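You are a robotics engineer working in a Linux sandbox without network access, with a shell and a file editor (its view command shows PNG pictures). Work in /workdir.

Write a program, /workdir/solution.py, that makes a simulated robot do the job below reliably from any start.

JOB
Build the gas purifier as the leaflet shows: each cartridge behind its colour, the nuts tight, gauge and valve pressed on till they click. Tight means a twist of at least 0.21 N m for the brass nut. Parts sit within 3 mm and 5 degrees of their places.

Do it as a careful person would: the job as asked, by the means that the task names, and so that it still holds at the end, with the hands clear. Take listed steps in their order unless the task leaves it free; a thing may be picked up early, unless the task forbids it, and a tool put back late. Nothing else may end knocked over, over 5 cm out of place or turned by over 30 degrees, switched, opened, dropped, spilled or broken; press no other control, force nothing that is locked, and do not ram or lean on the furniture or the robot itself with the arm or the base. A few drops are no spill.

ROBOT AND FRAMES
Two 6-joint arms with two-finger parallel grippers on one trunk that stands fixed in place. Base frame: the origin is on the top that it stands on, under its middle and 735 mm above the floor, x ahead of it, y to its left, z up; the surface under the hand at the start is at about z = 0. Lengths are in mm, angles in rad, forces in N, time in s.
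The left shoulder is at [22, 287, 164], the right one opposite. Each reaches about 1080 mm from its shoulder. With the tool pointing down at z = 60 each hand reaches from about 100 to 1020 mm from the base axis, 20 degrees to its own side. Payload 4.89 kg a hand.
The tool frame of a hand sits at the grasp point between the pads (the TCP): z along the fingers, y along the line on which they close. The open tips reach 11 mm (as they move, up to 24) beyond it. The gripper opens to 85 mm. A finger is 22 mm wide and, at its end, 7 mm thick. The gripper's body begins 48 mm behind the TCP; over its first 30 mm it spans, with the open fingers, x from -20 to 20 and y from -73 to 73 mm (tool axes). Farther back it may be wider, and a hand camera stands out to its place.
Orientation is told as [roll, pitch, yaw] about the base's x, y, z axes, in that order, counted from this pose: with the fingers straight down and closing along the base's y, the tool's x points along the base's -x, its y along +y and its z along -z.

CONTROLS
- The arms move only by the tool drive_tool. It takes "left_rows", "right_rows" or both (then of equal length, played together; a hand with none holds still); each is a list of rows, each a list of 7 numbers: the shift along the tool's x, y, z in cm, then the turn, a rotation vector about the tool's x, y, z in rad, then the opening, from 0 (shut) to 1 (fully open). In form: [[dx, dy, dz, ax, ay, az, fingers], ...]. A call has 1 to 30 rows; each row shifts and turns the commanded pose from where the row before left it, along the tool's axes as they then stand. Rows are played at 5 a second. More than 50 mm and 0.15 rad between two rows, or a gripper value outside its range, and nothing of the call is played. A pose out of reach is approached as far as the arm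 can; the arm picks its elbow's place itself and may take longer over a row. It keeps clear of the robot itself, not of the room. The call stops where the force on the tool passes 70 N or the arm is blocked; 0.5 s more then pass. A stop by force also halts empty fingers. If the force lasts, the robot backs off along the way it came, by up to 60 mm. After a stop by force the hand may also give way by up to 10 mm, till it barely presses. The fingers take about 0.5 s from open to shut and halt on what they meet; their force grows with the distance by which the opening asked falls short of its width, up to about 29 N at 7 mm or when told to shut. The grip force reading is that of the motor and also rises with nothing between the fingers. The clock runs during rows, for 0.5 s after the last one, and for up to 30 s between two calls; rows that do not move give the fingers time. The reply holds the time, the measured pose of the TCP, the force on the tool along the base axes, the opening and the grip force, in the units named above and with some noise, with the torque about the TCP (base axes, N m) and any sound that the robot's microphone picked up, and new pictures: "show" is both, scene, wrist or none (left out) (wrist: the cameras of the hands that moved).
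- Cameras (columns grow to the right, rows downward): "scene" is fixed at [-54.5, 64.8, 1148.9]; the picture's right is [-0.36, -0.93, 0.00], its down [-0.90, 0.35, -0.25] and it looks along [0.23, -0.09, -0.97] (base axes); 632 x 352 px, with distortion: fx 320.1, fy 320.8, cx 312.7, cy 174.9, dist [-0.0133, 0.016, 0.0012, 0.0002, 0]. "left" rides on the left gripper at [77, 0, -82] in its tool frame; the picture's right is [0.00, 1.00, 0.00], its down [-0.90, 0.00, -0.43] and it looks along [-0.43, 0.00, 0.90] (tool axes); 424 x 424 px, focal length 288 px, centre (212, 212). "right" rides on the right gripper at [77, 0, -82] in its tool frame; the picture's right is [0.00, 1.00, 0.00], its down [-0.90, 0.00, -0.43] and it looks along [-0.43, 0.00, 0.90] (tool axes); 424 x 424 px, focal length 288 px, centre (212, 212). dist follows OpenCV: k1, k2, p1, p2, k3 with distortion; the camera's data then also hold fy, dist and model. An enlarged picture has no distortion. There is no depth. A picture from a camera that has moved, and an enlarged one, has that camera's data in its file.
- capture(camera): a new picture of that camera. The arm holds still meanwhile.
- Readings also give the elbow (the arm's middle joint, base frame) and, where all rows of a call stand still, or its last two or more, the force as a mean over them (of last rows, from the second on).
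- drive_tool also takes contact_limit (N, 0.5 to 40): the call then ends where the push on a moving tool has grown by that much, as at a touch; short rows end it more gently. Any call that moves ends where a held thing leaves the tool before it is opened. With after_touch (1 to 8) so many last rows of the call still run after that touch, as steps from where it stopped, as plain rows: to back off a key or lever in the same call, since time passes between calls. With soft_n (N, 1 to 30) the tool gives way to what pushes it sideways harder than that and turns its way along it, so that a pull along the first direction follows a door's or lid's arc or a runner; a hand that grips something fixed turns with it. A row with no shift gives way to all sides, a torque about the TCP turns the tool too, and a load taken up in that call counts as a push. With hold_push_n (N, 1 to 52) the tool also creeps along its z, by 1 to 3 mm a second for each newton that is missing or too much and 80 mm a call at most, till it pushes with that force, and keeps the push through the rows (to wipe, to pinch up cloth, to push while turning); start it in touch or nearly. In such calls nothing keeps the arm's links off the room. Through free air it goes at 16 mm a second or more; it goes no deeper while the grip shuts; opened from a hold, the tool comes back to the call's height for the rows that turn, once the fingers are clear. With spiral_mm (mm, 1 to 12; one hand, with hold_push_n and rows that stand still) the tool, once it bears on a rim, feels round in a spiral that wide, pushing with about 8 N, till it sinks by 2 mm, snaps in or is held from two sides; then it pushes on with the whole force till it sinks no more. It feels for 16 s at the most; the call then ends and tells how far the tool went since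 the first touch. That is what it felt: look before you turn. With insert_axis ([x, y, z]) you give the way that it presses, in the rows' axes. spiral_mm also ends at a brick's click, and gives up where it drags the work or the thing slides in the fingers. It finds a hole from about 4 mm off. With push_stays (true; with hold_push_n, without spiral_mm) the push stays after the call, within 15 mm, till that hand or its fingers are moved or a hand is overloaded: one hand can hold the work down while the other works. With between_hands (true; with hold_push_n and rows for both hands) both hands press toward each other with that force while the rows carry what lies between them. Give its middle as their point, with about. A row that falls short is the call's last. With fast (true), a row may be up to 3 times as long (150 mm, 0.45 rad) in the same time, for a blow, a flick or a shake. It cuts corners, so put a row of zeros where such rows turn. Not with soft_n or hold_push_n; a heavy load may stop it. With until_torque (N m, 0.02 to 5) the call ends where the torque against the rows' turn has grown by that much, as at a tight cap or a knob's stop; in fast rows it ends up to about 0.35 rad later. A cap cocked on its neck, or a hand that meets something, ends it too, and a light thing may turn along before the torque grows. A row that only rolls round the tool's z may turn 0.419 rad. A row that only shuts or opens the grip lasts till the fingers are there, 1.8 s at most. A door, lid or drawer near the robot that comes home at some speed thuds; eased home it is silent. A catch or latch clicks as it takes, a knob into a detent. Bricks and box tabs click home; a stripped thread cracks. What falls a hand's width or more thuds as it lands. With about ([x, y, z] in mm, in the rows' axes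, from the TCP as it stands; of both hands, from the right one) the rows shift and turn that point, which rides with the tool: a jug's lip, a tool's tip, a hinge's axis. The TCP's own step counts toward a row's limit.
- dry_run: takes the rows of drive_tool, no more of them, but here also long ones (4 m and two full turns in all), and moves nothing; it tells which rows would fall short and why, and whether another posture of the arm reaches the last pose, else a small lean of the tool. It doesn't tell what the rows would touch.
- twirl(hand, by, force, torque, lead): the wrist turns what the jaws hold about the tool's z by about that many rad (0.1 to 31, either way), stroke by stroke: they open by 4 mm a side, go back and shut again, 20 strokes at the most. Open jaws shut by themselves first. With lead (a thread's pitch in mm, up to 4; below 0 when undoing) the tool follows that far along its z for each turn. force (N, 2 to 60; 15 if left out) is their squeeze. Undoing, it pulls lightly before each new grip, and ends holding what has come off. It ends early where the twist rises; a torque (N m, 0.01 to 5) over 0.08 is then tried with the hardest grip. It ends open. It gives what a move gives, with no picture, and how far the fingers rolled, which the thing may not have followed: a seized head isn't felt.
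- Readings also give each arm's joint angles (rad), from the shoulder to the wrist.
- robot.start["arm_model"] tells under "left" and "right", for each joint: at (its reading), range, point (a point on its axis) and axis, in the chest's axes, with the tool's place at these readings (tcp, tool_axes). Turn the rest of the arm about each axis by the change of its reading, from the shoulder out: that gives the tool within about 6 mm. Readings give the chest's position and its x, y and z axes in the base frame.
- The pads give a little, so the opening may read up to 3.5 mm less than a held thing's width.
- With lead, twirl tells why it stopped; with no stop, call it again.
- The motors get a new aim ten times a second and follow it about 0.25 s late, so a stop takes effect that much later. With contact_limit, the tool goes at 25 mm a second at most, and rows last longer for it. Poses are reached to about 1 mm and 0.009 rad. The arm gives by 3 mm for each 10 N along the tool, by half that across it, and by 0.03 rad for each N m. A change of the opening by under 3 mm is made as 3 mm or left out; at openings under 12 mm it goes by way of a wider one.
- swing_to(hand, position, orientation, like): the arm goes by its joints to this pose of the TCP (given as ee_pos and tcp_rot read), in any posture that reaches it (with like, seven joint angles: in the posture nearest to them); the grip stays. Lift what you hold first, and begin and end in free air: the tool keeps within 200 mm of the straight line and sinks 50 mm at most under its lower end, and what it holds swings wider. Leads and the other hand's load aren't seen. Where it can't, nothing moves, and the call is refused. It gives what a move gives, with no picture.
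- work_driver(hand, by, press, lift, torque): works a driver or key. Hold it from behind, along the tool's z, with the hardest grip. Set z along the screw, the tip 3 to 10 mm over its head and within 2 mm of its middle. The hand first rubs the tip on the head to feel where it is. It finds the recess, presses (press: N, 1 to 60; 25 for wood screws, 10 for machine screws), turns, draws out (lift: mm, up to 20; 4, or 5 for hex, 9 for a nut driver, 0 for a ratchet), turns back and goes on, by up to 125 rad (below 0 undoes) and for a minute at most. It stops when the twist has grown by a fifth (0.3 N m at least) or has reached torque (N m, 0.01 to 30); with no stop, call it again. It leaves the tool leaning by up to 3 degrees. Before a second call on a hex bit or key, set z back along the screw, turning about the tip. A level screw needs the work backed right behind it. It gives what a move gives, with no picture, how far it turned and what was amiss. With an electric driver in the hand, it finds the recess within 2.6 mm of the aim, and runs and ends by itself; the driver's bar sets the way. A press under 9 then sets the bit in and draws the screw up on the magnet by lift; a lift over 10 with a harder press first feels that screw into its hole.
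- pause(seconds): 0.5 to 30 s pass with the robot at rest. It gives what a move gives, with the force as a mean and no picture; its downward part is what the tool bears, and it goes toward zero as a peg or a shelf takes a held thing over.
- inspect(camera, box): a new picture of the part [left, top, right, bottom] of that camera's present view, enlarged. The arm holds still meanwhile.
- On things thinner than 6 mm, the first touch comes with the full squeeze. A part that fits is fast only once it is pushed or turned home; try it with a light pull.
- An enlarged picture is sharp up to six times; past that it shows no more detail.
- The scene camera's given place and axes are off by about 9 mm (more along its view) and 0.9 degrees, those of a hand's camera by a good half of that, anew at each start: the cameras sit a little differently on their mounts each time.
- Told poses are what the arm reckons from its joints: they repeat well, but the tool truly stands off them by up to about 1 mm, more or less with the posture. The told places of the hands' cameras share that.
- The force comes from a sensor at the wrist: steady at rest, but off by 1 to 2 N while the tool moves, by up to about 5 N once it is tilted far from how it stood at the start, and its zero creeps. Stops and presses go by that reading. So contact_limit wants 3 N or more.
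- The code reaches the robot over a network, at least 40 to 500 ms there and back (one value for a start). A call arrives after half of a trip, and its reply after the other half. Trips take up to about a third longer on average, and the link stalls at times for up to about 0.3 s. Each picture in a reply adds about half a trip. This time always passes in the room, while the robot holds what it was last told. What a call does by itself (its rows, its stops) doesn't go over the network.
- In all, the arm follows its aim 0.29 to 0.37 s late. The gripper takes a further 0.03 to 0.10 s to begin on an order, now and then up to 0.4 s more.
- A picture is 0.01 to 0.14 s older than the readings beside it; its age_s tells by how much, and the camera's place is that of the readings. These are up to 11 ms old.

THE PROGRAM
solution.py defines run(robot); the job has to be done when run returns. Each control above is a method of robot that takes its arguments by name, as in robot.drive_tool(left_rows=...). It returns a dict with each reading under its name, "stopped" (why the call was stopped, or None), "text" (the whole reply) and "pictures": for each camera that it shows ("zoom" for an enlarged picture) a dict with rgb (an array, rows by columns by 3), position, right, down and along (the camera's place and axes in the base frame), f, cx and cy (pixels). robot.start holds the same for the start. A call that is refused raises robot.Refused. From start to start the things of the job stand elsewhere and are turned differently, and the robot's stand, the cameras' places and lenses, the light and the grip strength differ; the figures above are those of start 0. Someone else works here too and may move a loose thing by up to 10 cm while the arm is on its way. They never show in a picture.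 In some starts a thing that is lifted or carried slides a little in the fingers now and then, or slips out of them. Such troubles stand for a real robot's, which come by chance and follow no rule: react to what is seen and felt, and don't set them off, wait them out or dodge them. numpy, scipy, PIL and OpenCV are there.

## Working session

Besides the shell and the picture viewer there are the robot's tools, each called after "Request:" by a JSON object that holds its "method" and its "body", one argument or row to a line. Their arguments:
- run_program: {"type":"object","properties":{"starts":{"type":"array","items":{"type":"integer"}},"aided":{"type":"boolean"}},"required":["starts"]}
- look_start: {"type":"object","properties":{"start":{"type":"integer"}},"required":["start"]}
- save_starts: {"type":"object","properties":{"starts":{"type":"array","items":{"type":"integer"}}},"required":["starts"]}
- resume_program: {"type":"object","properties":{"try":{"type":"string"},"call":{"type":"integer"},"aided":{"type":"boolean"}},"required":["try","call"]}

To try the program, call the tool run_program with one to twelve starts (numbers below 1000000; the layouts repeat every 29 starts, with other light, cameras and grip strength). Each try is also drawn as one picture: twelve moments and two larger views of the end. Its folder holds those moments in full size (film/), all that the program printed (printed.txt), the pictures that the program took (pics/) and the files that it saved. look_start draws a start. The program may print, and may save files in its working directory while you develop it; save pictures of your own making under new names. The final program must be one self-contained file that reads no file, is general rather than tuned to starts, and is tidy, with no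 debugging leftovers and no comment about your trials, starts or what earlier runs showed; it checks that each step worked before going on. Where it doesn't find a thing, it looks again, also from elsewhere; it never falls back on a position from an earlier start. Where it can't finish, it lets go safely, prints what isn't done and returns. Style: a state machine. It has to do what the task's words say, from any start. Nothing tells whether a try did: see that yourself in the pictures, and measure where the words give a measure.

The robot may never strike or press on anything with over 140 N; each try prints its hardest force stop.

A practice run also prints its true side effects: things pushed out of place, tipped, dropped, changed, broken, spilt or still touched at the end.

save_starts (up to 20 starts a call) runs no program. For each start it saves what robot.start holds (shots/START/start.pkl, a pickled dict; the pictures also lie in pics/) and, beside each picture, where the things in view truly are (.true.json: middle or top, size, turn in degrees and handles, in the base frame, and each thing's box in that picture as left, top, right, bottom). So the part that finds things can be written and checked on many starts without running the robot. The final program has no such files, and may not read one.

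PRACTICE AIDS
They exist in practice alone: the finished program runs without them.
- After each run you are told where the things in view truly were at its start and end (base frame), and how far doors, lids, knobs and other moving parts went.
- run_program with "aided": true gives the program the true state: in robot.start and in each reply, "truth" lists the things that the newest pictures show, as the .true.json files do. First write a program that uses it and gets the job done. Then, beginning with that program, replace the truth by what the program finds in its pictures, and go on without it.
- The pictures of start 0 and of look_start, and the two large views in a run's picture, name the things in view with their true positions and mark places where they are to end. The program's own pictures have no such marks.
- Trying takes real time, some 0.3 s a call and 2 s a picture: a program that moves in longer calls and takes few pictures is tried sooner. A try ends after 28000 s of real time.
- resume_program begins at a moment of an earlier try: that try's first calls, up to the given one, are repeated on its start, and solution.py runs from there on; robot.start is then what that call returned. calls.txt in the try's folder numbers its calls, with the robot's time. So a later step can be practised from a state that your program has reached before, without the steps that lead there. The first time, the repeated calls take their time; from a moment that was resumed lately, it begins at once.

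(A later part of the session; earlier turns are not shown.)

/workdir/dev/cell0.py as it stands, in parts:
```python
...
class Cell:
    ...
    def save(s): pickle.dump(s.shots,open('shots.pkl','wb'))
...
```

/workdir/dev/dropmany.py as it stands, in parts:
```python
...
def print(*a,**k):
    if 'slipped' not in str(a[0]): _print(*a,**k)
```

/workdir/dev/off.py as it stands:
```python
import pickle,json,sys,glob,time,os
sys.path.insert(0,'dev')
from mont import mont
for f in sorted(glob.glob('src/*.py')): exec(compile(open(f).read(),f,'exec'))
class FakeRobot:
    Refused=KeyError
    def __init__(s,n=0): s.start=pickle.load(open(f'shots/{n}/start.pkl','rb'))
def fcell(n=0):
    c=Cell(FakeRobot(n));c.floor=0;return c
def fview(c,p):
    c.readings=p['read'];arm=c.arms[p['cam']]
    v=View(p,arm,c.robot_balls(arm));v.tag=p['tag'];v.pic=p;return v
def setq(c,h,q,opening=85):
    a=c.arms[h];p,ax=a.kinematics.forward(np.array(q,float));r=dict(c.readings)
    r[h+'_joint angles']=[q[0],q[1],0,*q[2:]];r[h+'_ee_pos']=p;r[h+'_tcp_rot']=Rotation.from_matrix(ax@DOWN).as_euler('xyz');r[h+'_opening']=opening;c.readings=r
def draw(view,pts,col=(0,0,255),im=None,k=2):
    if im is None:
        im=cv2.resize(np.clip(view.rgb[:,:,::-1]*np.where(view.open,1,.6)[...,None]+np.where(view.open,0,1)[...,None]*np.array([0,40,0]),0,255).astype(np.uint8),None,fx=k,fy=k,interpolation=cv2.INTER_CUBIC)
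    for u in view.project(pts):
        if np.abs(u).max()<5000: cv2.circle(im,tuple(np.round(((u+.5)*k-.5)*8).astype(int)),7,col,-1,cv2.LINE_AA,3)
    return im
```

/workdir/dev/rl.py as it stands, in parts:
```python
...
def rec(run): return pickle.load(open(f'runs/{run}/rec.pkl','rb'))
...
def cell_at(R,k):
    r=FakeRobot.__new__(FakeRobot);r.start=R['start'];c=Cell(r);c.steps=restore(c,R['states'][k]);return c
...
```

View /workdir/runs/041_start226/film.png

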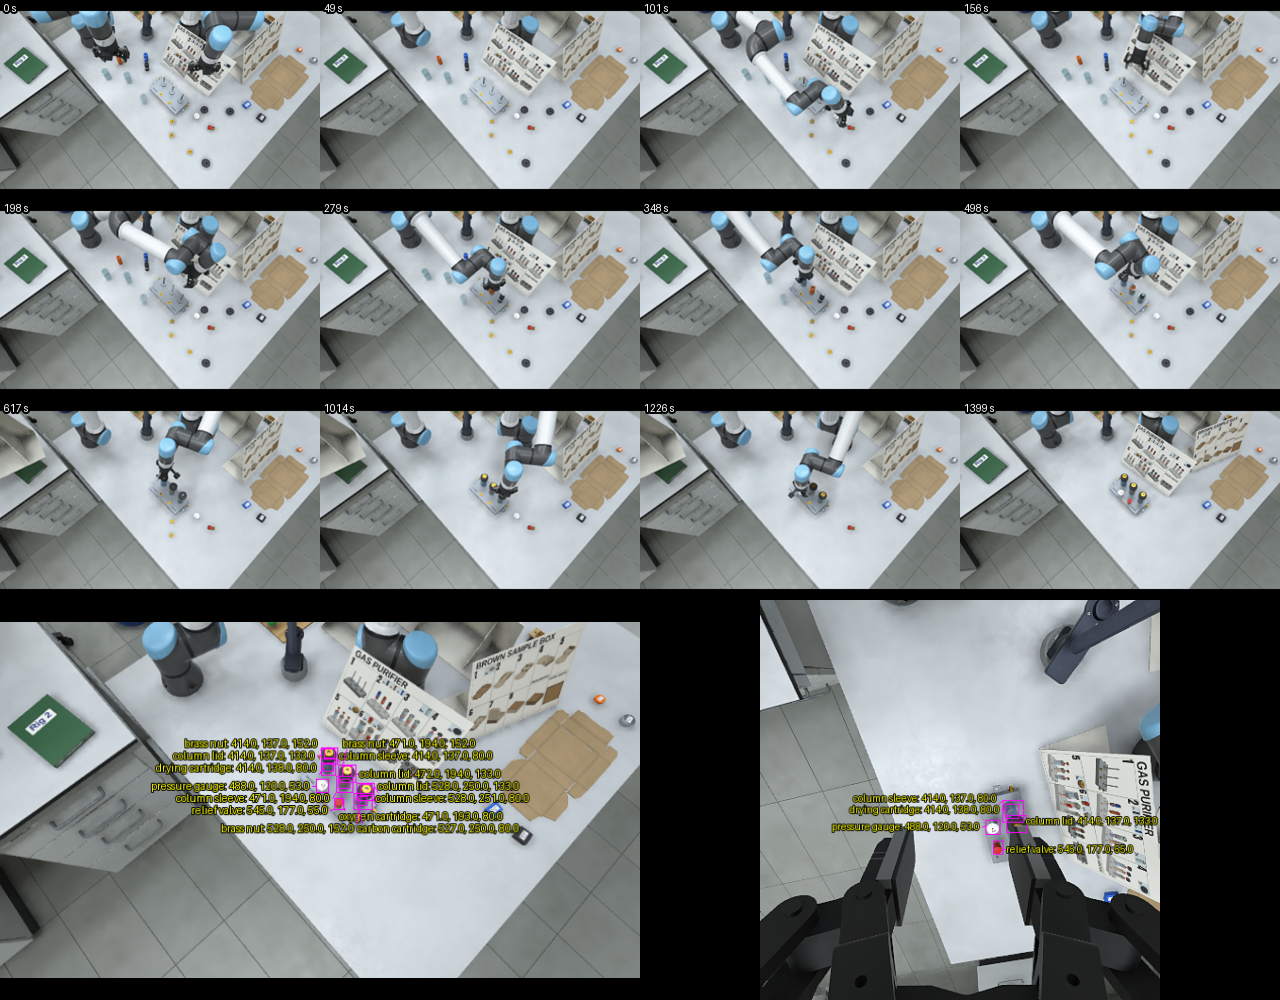

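```bash
cd /workdir && ls runs/041_start226/film/ && sed -n 100,135p runs/041_start226/log.txt | cut -c1-260; sed -n 250,266p runs/041_start226/log.txt | cut -c1-260; cat dev/rl.py; cat src/b_space.py
```

```text
00_0s.png
01_49s.png
02_101s.png
03_156s.png
04_198s.png
05_279s.png
06_348s.png
07_498s.png
08_617s.png
09_1014s.png
10_1226s.png
11_1399s.png
242 t454 s75 align>LOWER cpu0 
       feel True lid[414.3, 137.4, 123.7] [0.2, 0.2, 2.3]
       s75 measure_held d[0.0, 0.0, -0.1] ax[0.002, 0.002, 0.0] sh1.0 err [0.2, 0.4, 0.3] tilt 1 | err [0.2, 0.5, 0.2] tilt 1
243 t456 s75 lower>RELEASE cpu1 lid[414.3, 137.4, 123.7] F[0.2, 0.2, 2.3]
245 t461 s76 release>VERIFY cpu0 
       s76 measure_seated d[-0.4, 0.3, -0.2] ax[0.0, 0.0, 0.0] sh0.80 err [0.2, 0.2, -1.4] tilt 0 | err [-0.1, 0.5, -1.6] tilt 0
247 t464 s76 verify>CHOOSE cpu0 
249 t465 s77 choose>LIFT_LEAFLET cpu67 
249 t465 lift_leaflet TROUBLE the right arm finds no free way
255 t507 s77 recover>CHOOSE cpu0 
255 t507 s77 choose>APPROACH cpu0 #11 lid[580.0, 580.2, 0.0] left park -0.55 pick z[0.0, 0.0, -1.0] r40/32 -> (0.0, 0.0)
255 t507 approach TROUBLE the right arm finds no free way
255 t507 s77 recover>CHOOSE cpu0 
256 t509 s77 choose>APPROACH cpu0 #12 lid[580.0, 580.2, 0.0] left park -0.55 pick z[0.0, 0.0, -1.0] r40/32 -> (0.0, 0.0)
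       s77 measure_resting d[1.3, 0.7, 0.0] ax[0.0, 0.0, 0.0] sh0.93 err [-2.0, -0.8, -0.5] tilt 0 | err [-0.7, -0.0, -0.5] tilt 0
       s78 measure_resting d[0.5, -0.0, 0.0] ax[0.0, 0.0, 0.0] sh0.22 err [-0.7, -0.0, -0.5] tilt 0 | err [-0.2, -0.1, -0.5] tilt 0
256 t509 s77 approach>GRASP cpu1 lid[581.8, 580.9, 0.0]
264 t530 s79 grasp>CARRY cpu0 lid[0.3, -0.0, 26.4][0.0, 0.0, -1.0] open 50.0
       s80 measure_held d[0.0, 0.0, 0.0] ax[0.001, 0.0, -0.0] sh1.0 err [-0.7, -0.7, 0.0] tilt 0 | err [-0.7, -0.7, 0.0] tilt 0
270 t539 s80 carry>ALIGN cpu1 lid[0.3, 0.0, 26.4][-0.001, 0.0, -1.0] open 50.0
272 t542 s81 align>LOWER cpu0 
       feel True lid[471.0, 194.1, 123.6] [-0.4, 0.1, 0.7]
       s81 measure_held d[-0.2, -0.1, 0.3] ax[0.011, 0.003, -0.0] sh1.0 err [-1.0, 0.0, 0.1] tilt 0 | err [-1.2, -0.0, 0.4] tilt 0
276 t546 s81 lower>RELEASE cpu0 lid[470.7, 194.0, 123.9] F[-0.4, 0.1, 0.7]
278 t551 s82 release>VERIFY cpu0 
       s82 measure_seated d[0.4, 0.2, 0.8] ax[0.0, 0.0, 0.0] sh0.82 err [-1.2, -0.0, -1.8] tilt 0 | err [-0.8, 0.2, -1.0] tilt 0
280 t554 s82 verify>CHOOSE cpu0 
282 t555 s83 choose>APPROACH cpu0 #13 lid[905.0, 404.2, 0.0] left park -0.55 pick z[0.0, 0.0, -1.0] r40/33 -> (0.0, -80.0)
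       s83 measure_resting d[2.6, 2.4, 0.0] ax[0.0, 0.0, 0.0] sh0.95 err [-3.0, -1.8, -0.5] tilt 0 | err [-0.4, 0.7, -0.5] tilt 0
       s84 measure_resting d[-0.1, -0.2, 0.0] ax[0.0, 0.0, 0.0] sh0.87 err [-0.4, 0.7, -0.5] tilt 0 | err [-0.5, 0.4, -0.5] tilt 0
282 t555 s83 approach>GRASP cpu1 lid[907.5, 406.4, 0.0]
287 t561 s85 grasp>CARRY cpu0 lid[0.4, 0.0, 26.4][0.002, 0.0, -1.0] open 49.7
       s86 measure_held d[0.1, 0.0, -0.1] ax[-0.005, -0.001, -0.0] sh1.0 err [-0.8, -0.2, 0.2] tilt 0 | err [-0.7, -0.2, 0.1] tilt 0
297 t573 s86 carry>ALIGN cpu0 lid[0.3, 0.0, 26.5][0.008, 0.0, -1.0] open 49.7
299 t576 s87 align>LOWER cpu0 
       feel True lid[527.3, 250.3, 123.6] [-0.3, 0.2, 0.5]
522 t1341 s128 lower>PRESS cpu1 valve[544.6, 176.8, 44.6][-0.009, 0.012, 1.0] F[-1.6, -1.5, -0.2]
     525 drive_tool 1347.1  ['heard: snap']
524 t1344 s129 press>RELEASE cpu0 valve[545.0, 176.4, 35.1][-0.013, 0.013, 1.0] F[1.3, -3.5, -1.8]
538 t1359 s129 release>VERIFY cpu0 
       s129 measure_seated d[-0.2, -0.0, -0.1] ax[0.0, 0.0, 0.0] sh0.96 err [-0.7, -0.0, -1.3] tilt 0 | err [-0.9, -0.0, -1.4] tilt 0
540 t1362 s129 verify>CHOOSE cpu0 
542 t1363 s130 choose>RETURN_LEAFLET cpu0 
542 t1363 return_leaflet TROUBLE the left arm falls short of its aim
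545 t1370 s130 recover>CHOOSE cpu0 
545 t1370 s130 choose>RETURN_LEAFLET cpu0 
545 t1370 return_leaflet TROUBLE the left arm falls short of its aim
548 t1373 s130 recover>CHOOSE cpu0 
548 t1373 s130 choose>RETURN_LEAFLET cpu0 
548 t1373 s130 return_leaflet>CHOOSE cpu0 
556 t1394 s130 choose>WITHDRAW cpu0 
556 t1394 s130 withdraw>DONE cpu0 
rss 289 cpu 186
exec(open('dev/off.py').read())
KINDS={k.name:k for k in ALL_PARTS}
def rec(run): return pickle.load(open(f'runs/{run}/rec.pkl','rb'))
def restore(c,s,read=True):
    pp=lambda L:[Part(KINDS[n],f.copy(),a.copy()) for n,f,a in L]
    c.loose,c.fitted,c.lost=pp(s['loose']),pp(s['fitted']),pp(s['lost']);c.boards=[Board(**b) for b in s['boards']]
    c.manifold=Manifold(s['man'][0]);c.manifold.by_hand=s['man'][1]
    for h in HANDS: c.arms[h].mount_error=s['err'][h]
    c.work_places=[];c.surroundings=None;c.outposts=list(s.get('outposts',[]));c.widen_work_area(s['work']);c.bare_table=s['bare'].astype(float);c.floor=s['floor']
    if read: c.readings=s['read']
    return s['steps'] and [[Seat(KINDS[n],sp,d) for n,sp,d in st] for st in s['steps']]
def cell_at(R,k):
    r=FakeRobot.__new__(FakeRobot);r.start=R['start'];c=Cell(r);c.steps=restore(c,R['states'][k]);return c
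def shot(R,k):
    p=dict(R['shots'][k]);p['rgb']=cv2.imdecode(p['rgb'],1)
    c=cell_at(R,max([i for i,s in enumerate(R['states']) if s['call']<p['call']] or [0]))
    c.arms[p['cam']].mount_error=p['err'];c.arms[p['cam']].held=p['held'] and Part(KINDS[p['held'][0]],*p['held'][1:]);v=fview(c,p)
    v.held=p['held'] and Part(KINDS[p['held'][0]],*p['held'][1:]).out_of(v.tool_place,v.tool_axes)
    return c,v
def true_part(v,part):
    T=[t for t in v.pic['truth'] or [] if part.kind.name.split()[-1] in t['name'] and 'centre' in t]
    return min(T,key=lambda t:np.linalg.norm(np.array(t['centre'])-part.middle),default=None)
def show(v,part=None,k=1.4):
    if part is None: return draw(v,np.zeros((0,3)),k=k)
    F=frame_of(part.axis);e=part_edges(part.kind,(v.place-part.foot)@F)
    return draw(v,part.foot+e.points@F.T,k=k)


# ---------------------------------------------------------------- obstacles

def corner_distance(first, second):
    """Signed distance to a solid from the signed distances to two of its faces at right angles."""
    return np.hypot(np.maximum(first, 0), np.maximum(second, 0)) + np.minimum(np.maximum(first, second), 0)


@dataclass(eq=False)
class Post:
    """An upright cylinder."""
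    place: np.ndarray
    radius: float
    top: float

    def distance(self, p):
        side = np.hypot(p[..., 0] - self.place[0], p[..., 1] - self.place[1]) - self.radius
        over = p[..., 2] - self.top
        return corner_distance(side, over)

    def corners(self):
        return np.array([at_height(self.place, z) + 1.1 * self.radius * heading(k * np.pi / 4)
                         for k in range(8) for z in (0.0, self.top)])


@dataclass(eq=False)
class Bar:
    """A cylinder with round ends."""
    start: np.ndarray
    end: np.ndarray
    radius: float

    def distance(self, p):
        way = self.end - self.start
        share = np.clip((p - self.start) @ way / (way @ way), 0, 1)
        return np.linalg.norm(p - self.start - share[..., None] * way, axis=-1) - self.radius


@dataclass(eq=False)
class Box:
    centre: np.ndarray
    axes: np.ndarray
    half: np.ndarray

    def distance(self, p):
        beyond = np.abs((p - self.centre) @ self.axes) - self.half
        return np.linalg.norm(np.maximum(beyond, 0), axis=-1) + np.minimum(beyond.max(-1), 0)

    def corners(self):
        signs = np.array([[x, y, z] for x in (-1, 1) for y in (-1, 1) for z in (-1, 1)])
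        return self.centre + (signs * self.half) @ self.axes.T


@dataclass(eq=False)
class Balls:
    balls: np.ndarray

    def distance(self, p):
        flat = p.reshape(-1, 3)
        squares = (flat ** 2).sum(1)[:, None] - 2 * flat @ self.balls[:, :3].T + (self.balls[:, :3] ** 2).sum(1)
        return (np.sqrt(np.maximum(squares, 0)) - self.balls[:, 3]).min(1).reshape(p.shape[:-1])


class Surroundings:
    """All that lies well beyond the work places, the arms' feet and the outposts; other things may stand there."""
    HEIGHT = 265.0

    def __init__(self, places, feet, outposts):
        self.sides = ConvexHull([(place + margin * heading(k * np.pi / 6))[:2] for k in range(12)
                                 for group, margin in ((places, 195.0), (feet, 290.0)) for place in group]).equations
        self.outposts = list(outposts)

    def distance(self, p):
        side = -(p[..., :2] @ self.sides[:, :2].T + self.sides[:, 2]).max(-1)
        for place in self.outposts:
            side = np.maximum(side, 240.0 - np.hypot(p[..., 0] - place[0], p[..., 1] - place[1]))
        return corner_distance(side, p[..., 2] - self.HEIGHT)


FAR_ENOUGH = 40.0


def least_gap(things, groups):
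    """For each pose, the least gap between the things and these groups of balls [pose, ball, 4]."""
    centres = np.stack([balls[..., :3].mean(1) for balls in groups])
    sizes = np.stack([(np.linalg.norm(balls[..., :3] - centre[:, None], axis=-1) + balls[..., 3]).max(1)
                      for balls, centre in zip(groups, centres)])
    gaps = np.full(len(groups[0]), FAR_ENOUGH)
    for thing in things:
        for balls, near in zip(groups, thing.distance(centres) - sizes < gaps):
            if near.any():
                gaps[near] = np.minimum(gaps[near], (thing.distance(balls[near, :, :3]) - balls[near, :, 3]).min(1))
    return gaps


def mutual_gap(first, second):
    """For each pose, the least gap between two groups of balls."""
    a, b = first[..., :3], second[..., :3]
    squares = dot(a, a)[:, :, None] - 2 * a @ b.swapaxes(1, 2) + dot(b, b)[:, None]
    return (np.sqrt(np.maximum(squares, 0)) - first[:, :, None, 3] - second[:, None, :, 3]).min((1, 2))


MAST = [Post(np.zeros(2), 50.0, 100.0),
        Box(np.array([-20.0, 0.0, 107.0]), np.eye(3), np.array([104.0, 28.0, 14.0])),
        Bar(np.array([0.0, 0.0, 110.0]), np.array([-170.0, 0.0, 860.0]), 20.0),
        Box(np.array([-160.0, 0.0, 880.0]), np.eye(3), np.array([110.0, 100.0, 80.0]))]
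MAST_BALLS = np.vstack([balls_along(MAST[2].start, MAST[2].end, 22, 30), balls_along(20 * UP, 80 * UP, 56, 3),
                        balls_along(np.array([-105.0, 0.0, 107.0]), np.array([65.0, 0.0, 107.0]), 36, 8)])

# Behind the table on the left stand a higher bench and, farther out, tall furniture.
FURNITURE = [Box(np.array([-597.0, 1075.0, 0.0]), np.eye(3), np.array([500.0, 750.0, 190.0])),
             Box(np.array([-597.0, 1400.0, 0.0]), np.eye(3), np.array([500.0, 750.0, 1500.0]))]
```

```bash
cd /workdir && python3 -c "
from PIL import Image
import glob
fs=['runs/041_start226/film/00_0s.png','runs/041_start226/film/07_498s.png','runs/041_start226/film/08_617s.png','runs/041_start226/film/10_1226s.png','runs/041_start226/film/11_1399s.png','runs/041_start255/film/'+sorted(__import__('os').listdir('runs/041_start255/film'))[-1]]
ims=[Image.open(f).convert('RGB') for f in fs];print(ims[0].size)
W,H=ims[0].size
o=Image.new('RGB',(W*2,H*3))
for i,m in enumerate(ims):o.paste(m,((i%2)*W,(i//2)*H))
o.save('v/a.png')"; cat src/a_kin.py | sed -n 60,195p
```

```text
(640, 400)
    return np.array([np.cos(yaw), np.sin(yaw), 0.0])


def wrap(angle):
    return (angle + np.pi) % (2 * np.pi) - np.pi


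def at_height(point, z):
    return np.array([point[0], point[1], z], float)


def flat_distance(a, b):
    return float(np.hypot(a[0] - b[0], a[1] - b[1]))


def dot(a, b):
    return np.sum(a * b, axis=-1)


def across(axis):
    """Two unit vectors at right angles to `axis` and to each other."""
    first = unit(np.cross(axis, [1.0, 0.0, 0.0] if abs(axis[0]) < 0.8 else [0.0, 1.0, 0.0]))
    return first, np.cross(axis, first)


# ---------------------------------------------------------------- the arms

UPPER_ARM, FOREARM, WRIST_STEP, TOOL_LENGTH = 425.0, 392.0, 100.0, 242.0
SHOULDER_SIDE, FOREARM_SIDE, WRIST_SIDE = 138.0, 7.0, 134.0
ARM_JOINTS = [0, 1, 3, 4, 5, 6]
FULL_OPENING = 85.0
CAMERA_PLACE = np.array([77.0, 0.0, -82.0])
CAMERA_AXES = np.array([[0.0, 1.0, 0.0], [-0.9026, 0.0, -0.4305], [-0.4305, 0.0, 0.9026]]).T


def tip_reach(opening):
    """How far the finger tips stand beyond the TCP at this opening."""
    return float(np.sqrt(57.15 ** 2 - (opening / 2 - 5) ** 2) - 32.1)


def balls_along(a, b, radius, count):
    share = np.linspace(0, 1, count)[:, None]
    centres = a[..., None, :] * (1 - share) + b[..., None, :] * share
    return np.concatenate([centres, np.full(centres.shape[:-1] + (1,), float(radius))], -1)


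BULKY_BALLS, HAND_BALLS = 12, 40


def hand_balls(opening):
    """Gripper and camera as balls [x, y, z, radius] in the tool frame, the bulky ones first."""
    half, tip = opening / 2, tip_reach(opening)
    balls = [(0, 0, -100, 42), (0, 0, -128, 42), (84, 0, -97, 26), (55, 0, -112, 13)]
    for side in (-1, 1):
        balls += [(0, side * 20, -70, 23), (0, side * (half + 14), tip - 52, 15),
                  (0, side * (half / 2 + 33), tip / 2 - 60, 17), (0, side * (half / 5 + 48), -80, 17)]
    for side, x in product((-1, 1), (-6, 6)):
        balls += [(x, side * (half + 3.5), tip - 5 - 8 * k, 5) for k in range(4)]
        balls += [(x, side * (half + 7), tip - 20 - 10 * k, 7) for k in range(3)]
    return np.array(balls, float)


class Kinematics:
    """One arm in its elbow-up, wrist-down posture; joints come as arrays [..., 6]."""

    def __init__(self, model, chest):
        self.foot = np.array(model["point"][0]) + [0.0, 0.0, chest[2]]
        self.side = float(np.sign(model["axis"][0][2]))
        self.limits = np.array(model["range"])[ARM_JOINTS]

    def chain(self, q):
        s = self.side
        a, zero = s * q[..., 0], np.zeros(q.shape[:-1])
        out = np.stack([np.cos(a), np.sin(a), zero], -1)
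        left = np.stack([-np.sin(a), np.cos(a), zero], -1)

        def leaning(angle):
            return np.sin(angle)[..., None] * out + np.cos(angle)[..., None] * UP

        pitch = q[..., 1] + q[..., 2] - q[..., 3]
        elbow = self.foot + UPPER_ARM * leaning(q[..., 1])
        wrist = elbow + FOREARM * leaning(q[..., 1] + q[..., 2])
        step = leaning(pitch + np.pi / 2)
        z = -np.sin(q[..., 4:5]) * leaning(pitch) + np.cos(q[..., 4:5]) * s * left
        x = -np.cos(q[..., 5:6]) * step - np.sin(q[..., 5:6]) * s * np.cross(z, step)
        centre = wrist + s * WRIST_SIDE * left + WRIST_STEP * step
        return s * left, elbow, wrist, step, centre, np.stack([x, np.cross(z, x), z], -1)

    def forward(self, q):
        centre, axes = self.chain(np.asarray(q, float))[-2:]
        return centre + TOOL_LENGTH * axes[..., 2], axes

    def inverse(self, position, axes):
        """Joints for these poses; NaN where they are out of reach."""
        s, z = self.side, axes[..., 2]
        centre = position - TOOL_LENGTH * z - self.foot
        with np.errstate(invalid="ignore"):
            radius = np.hypot(centre[..., 0], centre[..., 1])
            a = wrap(np.arctan2(centre[..., 1], centre[..., 0]) - np.arcsin(s * WRIST_SIDE / radius))
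            out = np.stack([np.cos(a), np.sin(a), 0 * a], -1)
            left = np.stack([-np.sin(a), np.cos(a), 0 * a], -1)
            step = unit(np.cross(z, left))
            pitch = np.arctan2(-step[..., 2], dot(step, out))
            wrist = centre - WRIST_STEP * step
            reach, rise = dot(wrist, out), wrist[..., 2]
            bend = np.arccos((reach ** 2 + rise ** 2 - UPPER_ARM ** 2 - FOREARM ** 2)
                             / (2 * UPPER_ARM * FOREARM))
            lift = np.arctan2(reach, rise) - np.arctan2(FOREARM * np.sin(bend),
                                                        UPPER_ARM + FOREARM * np.cos(bend))
            sway = np.arccos(np.clip(s * dot(z, left), -1, 1))
            roll = np.arctan2(-s * dot(axes[..., 0], np.cross(z, step)), -dot(axes[..., 0], step))
            q = np.stack(np.broadcast_arrays(s * a, lift, bend, lift + bend - pitch, sway, roll), -1)
            fine = ((q > self.limits[:, 0] + 0.04) & (q < self.limits[:, 1] - 0.04)).all(-1)
            fine &= (bend > 0.3) & (np.abs(sway - np.pi / 2) < 1.2)
        return np.where(fine[..., None], q, np.nan)

    def balls(self, q, hand):
        """The arm as groups of balls, from the shoulder out; `hand` rides on the tool."""
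        inward, elbow, wrist, step, centre, axes = self.chain(np.asarray(q, float))
        foot, z = np.broadcast_to(self.foot, elbow.shape), axes[..., 2]
        wrist_inner = wrist + WRIST_SIDE * inward
        riding = np.einsum("...ij,nj->...ni", axes, hand[:, :3]) + (centre + TOOL_LENGTH * z)[..., None, :]
        groups = {
            "post": [balls_along(foot - [0, 0, 130], foot + [0, 0, 15], 64, 5),
                     balls_along(foot - [0, 0, 175], foot, 80, 1)],
            "shoulder": [balls_along(foot + 50 * inward, foot + SHOULDER_SIDE * inward, 61, 5),
                         balls_along(foot + 162 * inward - 25 * UP, foot, 37, 1)],
            "upper": [balls_along(foot + SHOULDER_SIDE * inward, elbow + SHOULDER_SIDE * inward, 52, 10),
                      balls_along(elbow + 15 * inward, elbow + 155 * inward, 62, 4)],
            "fore": [balls_along(elbow + FOREARM_SIDE * inward, wrist + FOREARM_SIDE * inward, 43, 11)],
            "wrist": [balls_along(wrist - 15 * inward, wrist_inner, 42, 5),
                      balls_along(wrist_inner - 20 * step, centre, 42, 4),
                      balls_along(centre - 20 * z, centre + 85 * z, 42, 4)],
            "hand": [np.concatenate([riding, np.broadcast_to(hand[:, 3:], riding.shape[:-1] + (1,))], -1)],
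        }
        return {name: np.concatenate(balls, -2) for name, balls in groups.items()}
```

View /workdir/v/a.png

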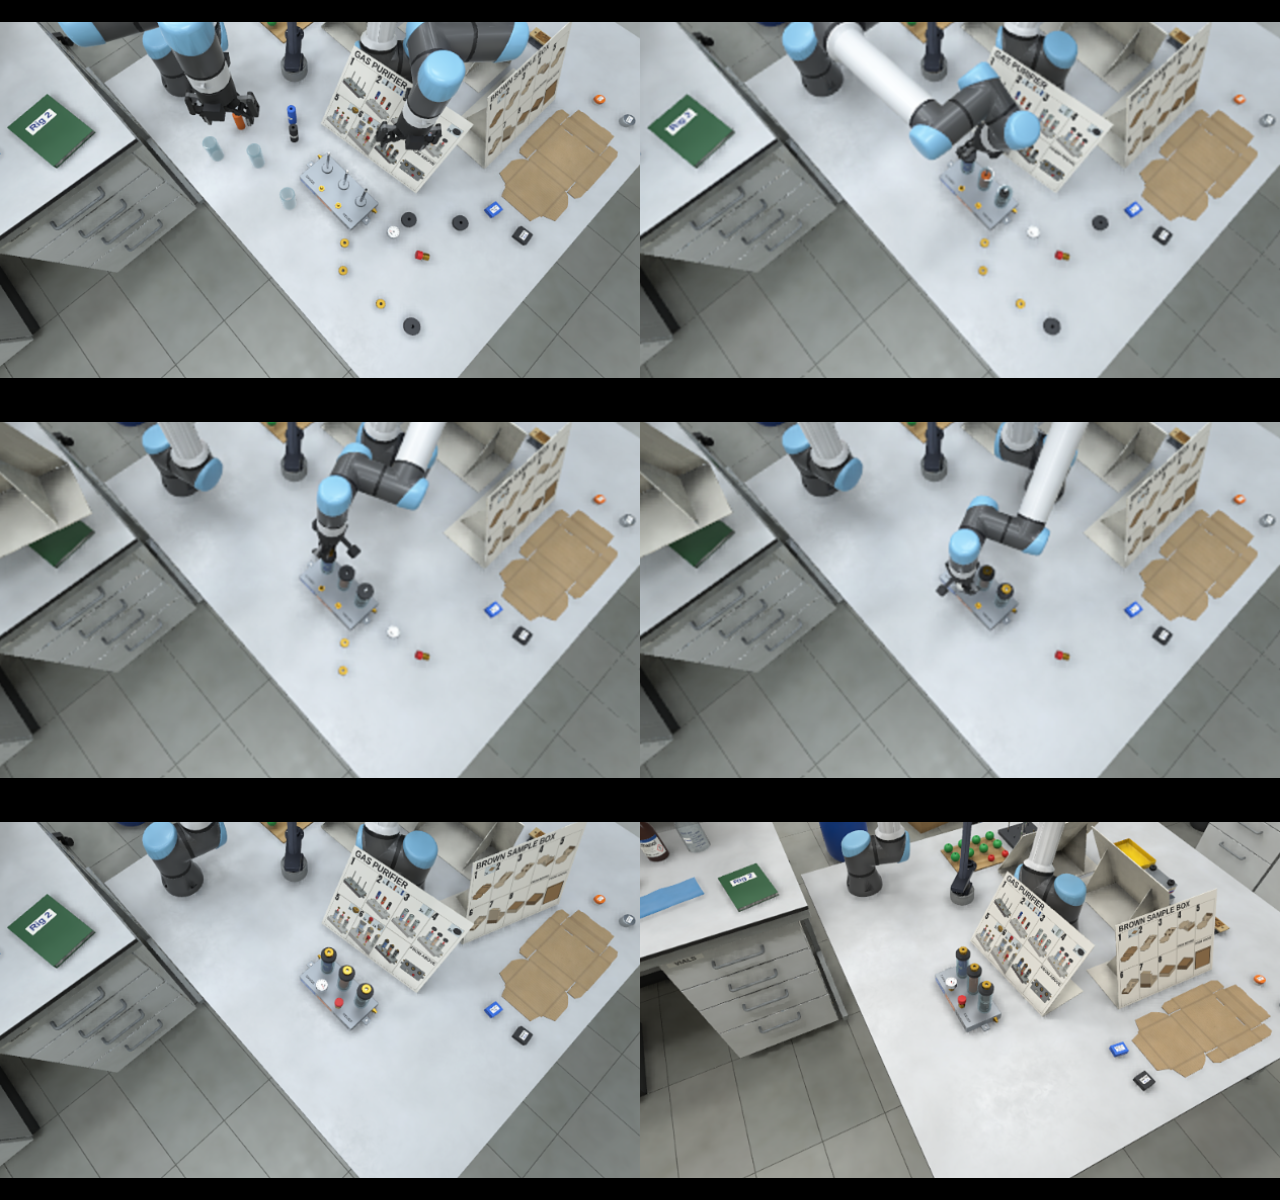

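```bash
cd /workdir && ls runs/041_start226/; sed -n '538,560p' runs/041_start226/calls.txt | cut -c1-200; python3 - <<'EOF'
exec(open('dev/rl.py').read())
np.set_printoptions(suppress=True,precision=2,linewidth=200)
for run in ('041_start226','041_start255','041_start284'):
    R=rec(run);print(run)
    for k,s in enumerate(R['states']):
        if k>=len(R['states'])-6 and run!='041_start284' or 9<=k<=12: print(k,s['call'],np.array(s['read']['left_joint angles']),np.array(s['read']['right_joint angles']),s['read']['left_ee_pos'],s['read']['left_force'])
    c=cell_at(R,1);print(c.arms['left'].kinematics.limits)
EOF
```

```text
calls.txt
film
film.png
log.txt
pics
printed.txt
rec.pkl
solution.py
538 1358.7 s drive_tool
539 1360.2 s drive_tool
540 1361.5 s drive_tool
541 1361.6 s inspect
542 1362.7 s drive_tool
543 1368.2 s drive_tool
544 1369.3 s drive_tool
545 1370.2 s drive_tool
546 1371.1 s drive_tool
547 1372.0 s drive_tool
548 1373.0 s drive_tool
549 1374.1 s drive_tool
550 1381.2 s drive_tool
551 1385.7 s drive_tool
552 1386.6 s drive_tool
553 1387.5 s drive_tool
554 1391.7 s drive_tool
555 1392.8 s drive_tool
556 1393.9 s drive_tool
557 1398.8 s drive_tool
041_start226
9 227 [0.22 0.01 0.   0.49 0.49 1.57 0.01] [0.8  0.85 0.   0.55 1.4  1.57 0.02] [314.5, 226.9, 691.0] [0.0, -0.1, -0.2]
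10 249 [0.22 0.01 0.   0.49 0.49 1.57 0.01] [0.8  0.74 0.   0.77 1.02 1.56 0.01] [314.5, 226.9, 691.0] [-0.2, -0.1, -0.4]
11 255 [ 0.23 -0.35  0.    0.5   0.15  1.57  0.01] [1.34 0.64 0.   0.96 1.65 2.09 0.35] [43.5, 286.4, 708.9] [-0.3, 0.1, 0.0]
12 256 [ 0.23 -0.35  0.    0.5   0.15  1.57  0.01] [1.34 0.64 0.   0.97 1.66 2.1  0.35] [43.5, 286.4, 708.8] [-0.1, 0.2, -0.3]
20 482 [-0.2   0.06  0.    2.23  2.72  1.85  0.56] [-0.55  0.    0.    1.04  1.1   2.1   0.35] [570.2, 456.6, 160.8] [0.4, 1.0, -0.6]
21 503 [-0.26  0.78  0.    1.07  0.95  1.78 -0.15] [-0.55  0.    0.    1.04  1.1   2.1   0.35] [614.4, 480.4, 130.0] [0.8, -0.5, -0.7]
22 542 [0.21 0.18 0.   1.85 2.03 1.57 2.57] [-0.55  0.    0.    1.04  1.1   2.1   0.35] [544.8, 176.8, 165.1] [0.6, 0.6, -1.1]
23 545 [ 0.15 -0.36  0.    0.49  0.13  1.57 -0.07] [-0.55  0.    0.    1.04  1.1   2.1   0.35] [43.5, 287.1, 708.9] [0.4, -0.2, -0.5]
24 548 [ 0.16 -0.36  0.    0.49  0.14  1.57 -0.06] [-0.55  0.    0.    1.04  1.1   2.1   0.35] [43.8, 286.2, 708.8] [0.4, 0.6, -0.4]
25 556 [ 0.28 -0.35  0.    0.51  0.16  1.58  0.06] [1.37 0.66 0.   0.9  1.61 2.1  0.38] [42.5, 287.0, 708.7] [0.2, 0.4, 0.0]
[[-2.97  2.97]
 [-1.66  1.95]
 [ 0.03  2.86]
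 [-1.15  4.76]
 [-2.97  2.97]
 [-3.05  3.05]]
041_start255
9 253 [ 0.26 -0.36  0.    0.5   0.14  1.57 -0.04] [-0.   -0.    0.    1.05  1.11  2.09  0.34] [32.7, 288.5, 708.3] [0.0, 0.7, -0.4]
10 277 [ 0.21 -0.06  0.    1.92  1.86  1.57  0.47] [-0.   -0.01  0.    1.06  1.12  2.09  0.34] [471.1, 193.5, 234.2] [0.4, 0.7, 0.1]
11 300 [0.07 0.01 0.   1.85 1.85 1.57 0.34] [-0.   -0.01  0.    1.06  1.12  2.09  0.34] [528.4, 250.1, 233.5] [0.5, 0.0, 0.3]
12 339 [ 0.37 -0.11  0.    1.92  1.8   1.57  0.11] [-0.   -0.01  0.    1.06  1.12  2.09  0.34] [414.8, 137.3, 250.6] [-0.4, 0.3, 0.5]
14 419 [0.07 0.   0.   1.82 1.81 1.57 0.07] [-0.   -0.01  0.    1.06  1.12  2.09  0.34] [528.7, 250.5, 250.8] [-0.6, 0.4, 0.1]
15 456 [0.35 0.14 0.   1.92 2.05 1.57 2.71] [-0.   -0.01  0.    1.06  1.12  2.09  0.34] [487.8, 120.6, 161.4] [-0.3, 0.3, 0.6]
16 475 [-0.58  0.4   0.    2.17  3.11  0.78  2.26] [-0.   -0.01  0.    1.06  1.12  2.09  0.34] [687.2, 467.3, 130.3] [-0.5, -2.5, -0.9]
17 508 [0.21 0.18 0.   1.86 2.03 1.57 2.57] [-0.   -0.01  0.    1.06  1.12  2.09  0.34] [544.4, 177.8, 164.4] [-0.3, -0.2, 0.5]
18 511 [ 0.35 -0.34  0.    0.5   0.15  1.57  0.05] [-0.   -0.01  0.    1.06  1.12  2.09  0.34] [33.3, 287.7, 708.8] [-0.7, 0.3, 1.0]
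19 521 [ 0.22 -0.36  0.    0.49  0.14  1.57 -0.08] [1.37 0.64 0.   0.93 1.62 2.1  0.37] [32.9, 288.8, 708.9] [0.4, 0.2, 1.2]
[[-2.97  2.97]
 [-1.66  1.95]
 [ 0.03  2.86]
 [-1.15  4.76]
 [-2.97  2.97]
 [-3.05  3.05]]
041_start284
9 241 [ 0.23 -0.36  0.    0.48  0.13  1.57 -0.08] [1.35 0.61 0.   1.01 1.67 2.09 0.34] [32.6, 287.5, 709.1] [0.5, -0.6, 0.8]
10 242 [ 0.23 -0.36  0.    0.48  0.13  1.57 -0.08] [1.35 0.61 0.   1.01 1.67 2.09 0.34] [32.5, 287.5, 709.1] [0.4, -0.5, 0.7]
11 243 [ 0.23 -0.36  0.    0.48  0.13  1.57 -0.08] [1.35 0.61 0.   1.01 1.67 2.09 0.34] [32.5, 287.5, 709.1] [0.3, -0.4, 0.4]
12 244 [ 0.23 -0.36  0.    0.48  0.13  1.57 -0.08] [1.35 0.61 0.   1.01 1.67 2.09 0.34] [32.6, 287.5, 709.1] [0.3, -0.3, 0.4]
[[-2.97  2.97]
 [-1.66  1.95]
 [ 0.03  2.86]
 [-1.15  4.76]
 [-2.97  2.97]
 [-3.05  3.05]]
```

```bash
cd /workdir && python3 - <<'EOF'
exec(open('dev/rl.py').read())
np.set_printoptions(suppress=True,precision=2,linewidth=200)
R=rec('041_start226')
ims=[]
for k,p in enumerate(R['shots'][:15]):
    im=cv2.imdecode(p['rgb'],1)[...,::-1].copy();im=cv2.resize(im,(300,300));cv2.putText(im,f"{k} {p['cam']}",(5,20),0,.6,(0,0,255),2);ims.append(im)
    print(k,p['cam'],np.array(p['read'][p['cam']+'_joint angles']))
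cv2.imwrite('v/a.png',np.vstack([np.hstack(ims[i:i+5]) for i in (0,5,10)]))
for k in range(119,len(R['shots'])):
    p=R['shots'][k];print(k,p['call'],p['tag'],p['cam'],np.array(p['read'][p['cam']+'_joint angles']),p['read'][p['cam']+'_ee_pos'])
EOF
sed -n 212,250p runs/041_start226/log.txt | grep -v measure | cut -c1-220
```

```text
0 left [-0.08  0.    0.    1.05  0.95  1.57  0.  ]
1 left [-0.08 -0.    0.    1.05  0.45  1.57 -0.  ]
2 left [-0.08  0.    0.    1.05  0.45  1.07  0.  ]
3 right [ 0.41 -0.    0.    1.05  0.95  1.57  0.01]
4 right [ 0.41  0.    0.    1.04  0.45  1.57 -0.  ]
5 right [0.41 0.   0.   1.05 0.45 1.07 0.  ]
6 right [ 0.   -0.    0.    1.05  0.5   1.57  0.  ]
7 right [0.   0.01 0.   1.04 0.94 1.57 0.  ]
8 right [ 0.6  -0.01  0.    1.06  0.96  1.58  0.  ]
9 right [ 0.6  -0.    0.    1.05  0.45  1.57 -0.01]
10 right [1.15 0.   0.   1.05 0.45 1.57 0.  ]
11 right [1.15 0.   0.   1.05 0.85 1.57 0.  ]
12 right [-0.59  0.    0.    1.04  0.45  1.57 -0.  ]
13 left [0.5  0.   0.   1.05 0.45 1.57 0.01]
14 left [0.5  0.   0.   1.05 0.95 1.57 0.  ]
119 482 examine left [-0.2   0.06  0.    2.23  2.72  1.85  0.56] [570.2, 456.6, 160.8]
120 486 approach left [-0.57  0.37  0.    1.71  1.7   1.17 -2.37] [608.2, 497.8, 122.4]
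121 488 approach left [-0.57  0.43  0.    1.79  1.85  1.15 -2.35] [608.2, 496.9, 67.8]
122 496 grasp left [-0.57  0.5   0.    1.81  1.93  1.16 -2.36] [608.7, 497.1, 30.1]
123 499 carry left [-0.26  0.78  0.    1.07  0.95  1.77 -0.16] [614.4, 480.3, 131.1]
124 506 approach left [-0.36  0.22  0.    1.9   2.12  1.57 -0.1 ] [599.4, 480.2, 131.1]
125 508 approach left [-0.36  0.3   0.    1.97  2.27  1.57 -0.1 ] [599.2, 480.9, 76.3]
126 514 grasp left [-0.36  0.35  0.    2.    2.35  1.57 -0.09] [599.3, 480.4, 46.3]
127 518 carry left [0.21 0.17 0.   1.86 2.04 1.57 2.56] [543.8, 178.1, 164.4]
128 524 lower left [0.21 0.27 0.   1.96 2.24 1.56 2.57] [544.3, 177.2, 90.8]
129 541 verify left [0.22 0.17 0.   1.86 2.05 1.57 2.58] [544.4, 176.8, 165.5]
     443 drive_tool 1226.0  ['heard: snap']
442 t1223 s112 press>RELEASE cpu0 gauge[487.8, 120.4, 35.4] F[4.2, 0.3, -2.5]
456 t1238 s112 release>VERIFY cpu0 
458 t1240 s112 verify>CHOOSE cpu0 
460 t1242 s113 choose>APPROACH cpu1 #18 valve[699.1, 472.4, 11.5][-0.187, -0.977, 0.1] left park -0.55 pick z[0.1, 0.51, -0.85] r26/40 -> valve[600.0, 460.0, 0.0]
460 t1242 s113 approach>GRASP cpu1 valve[698.8, 470.4, 11.5][-0.187, -0.977, 0.1]
465 t1248 s115 grasp>CARRY cpu0 valve[-25.2, 0.0, 37.8][0.796, 0.0, -0.605] open 27.7
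     472 drive_tool 1261.8  ['the left forearm leant on something, up to 7 N']
471 t1257 s116 carry>SET_DOWN cpu0 valve[-25.1, 0.0, 37.8][0.796, 0.0, -0.605] open 27.7
473 t1262 set_down TROUBLE the relief valve slipped out of the fingers
474 t1263 s117 recover>CHOOSE cpu0 
476 t1266 s117 choose>SEARCH cpu0 
476 t1266 s117 search>EXAMINE cpu0 target [587.0, 468.0, 25.0] guesses ['valve[604.7, 456.2, 11.5][0.0, 0.995, 0.1]'] missing ['relief valve']
478 t1268 s118 examine>CHOOSE cpu4 found valve[601.8, 456.8, 11.5][0.147, 0.984, 0.1] err [-0.2, -0.5, -0.5] tilt 84
482 t1274 s120 choose>APPROACH cpu1 #20 valve[601.8, 456.8, 11.5][0.147, 0.984, 0.1] left park -0.55 pick z[-0.08, -0.52, -0.85] r15/40 -> valve[600.0, 480.0, 0.0]
482 t1274 s120 approach>GRASP cpu1 valve[602.4, 456.8, 11.5][0.141, 0.985, 0.1]
488 t1289 s122 grasp>CARRY cpu0 valve[-25.0, -0.0, 37.1][0.797, -0.0, -0.604] open 27.7
497 t1300 s123 carry>SET_DOWN cpu0 valve[-25.0, 0.0, 36.9][0.799, 0.0, -0.601] open 27.7
       feel True valve[599.7, 480.4, 0.5] [0.1, 0.0, 0.2]
499 t1306 s124 set_down>CHOOSE cpu0 
503 t1315 s124 choose>APPROACH cpu0 #21 valve[599.7, 480.3, 0.0] left park -0.55 pick z[0.0, 0.0, -1.0] r40/20 -> (-64.0, -40.0)
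503 t1315 s124 approach>GRASP cpu1 valve[598.7, 480.4, 0.0]
508 t1320 s126 grasp>CARRY cpu0 valve[0.1, -0.0, 46.2][-0.004, 0.0, -1.0] open 27.7
515 t1328 s127 carry>ALIGN cpu1 valve[-0.1, 0.0, 46.3][0.002, 0.0, -1.0] open 27.7
518 t1337 s128 align>LOWER cpu0 
       feel True valve[544.5, 176.9, 44.5] [-1.6, -1.5, -0.2]
522 t1341 s128 lower>PRESS cpu1 valve[544.6, 176.8, 44.6][-0.009, 0.012, 1.0] F[-1.6, -1.5, -0.2]
```

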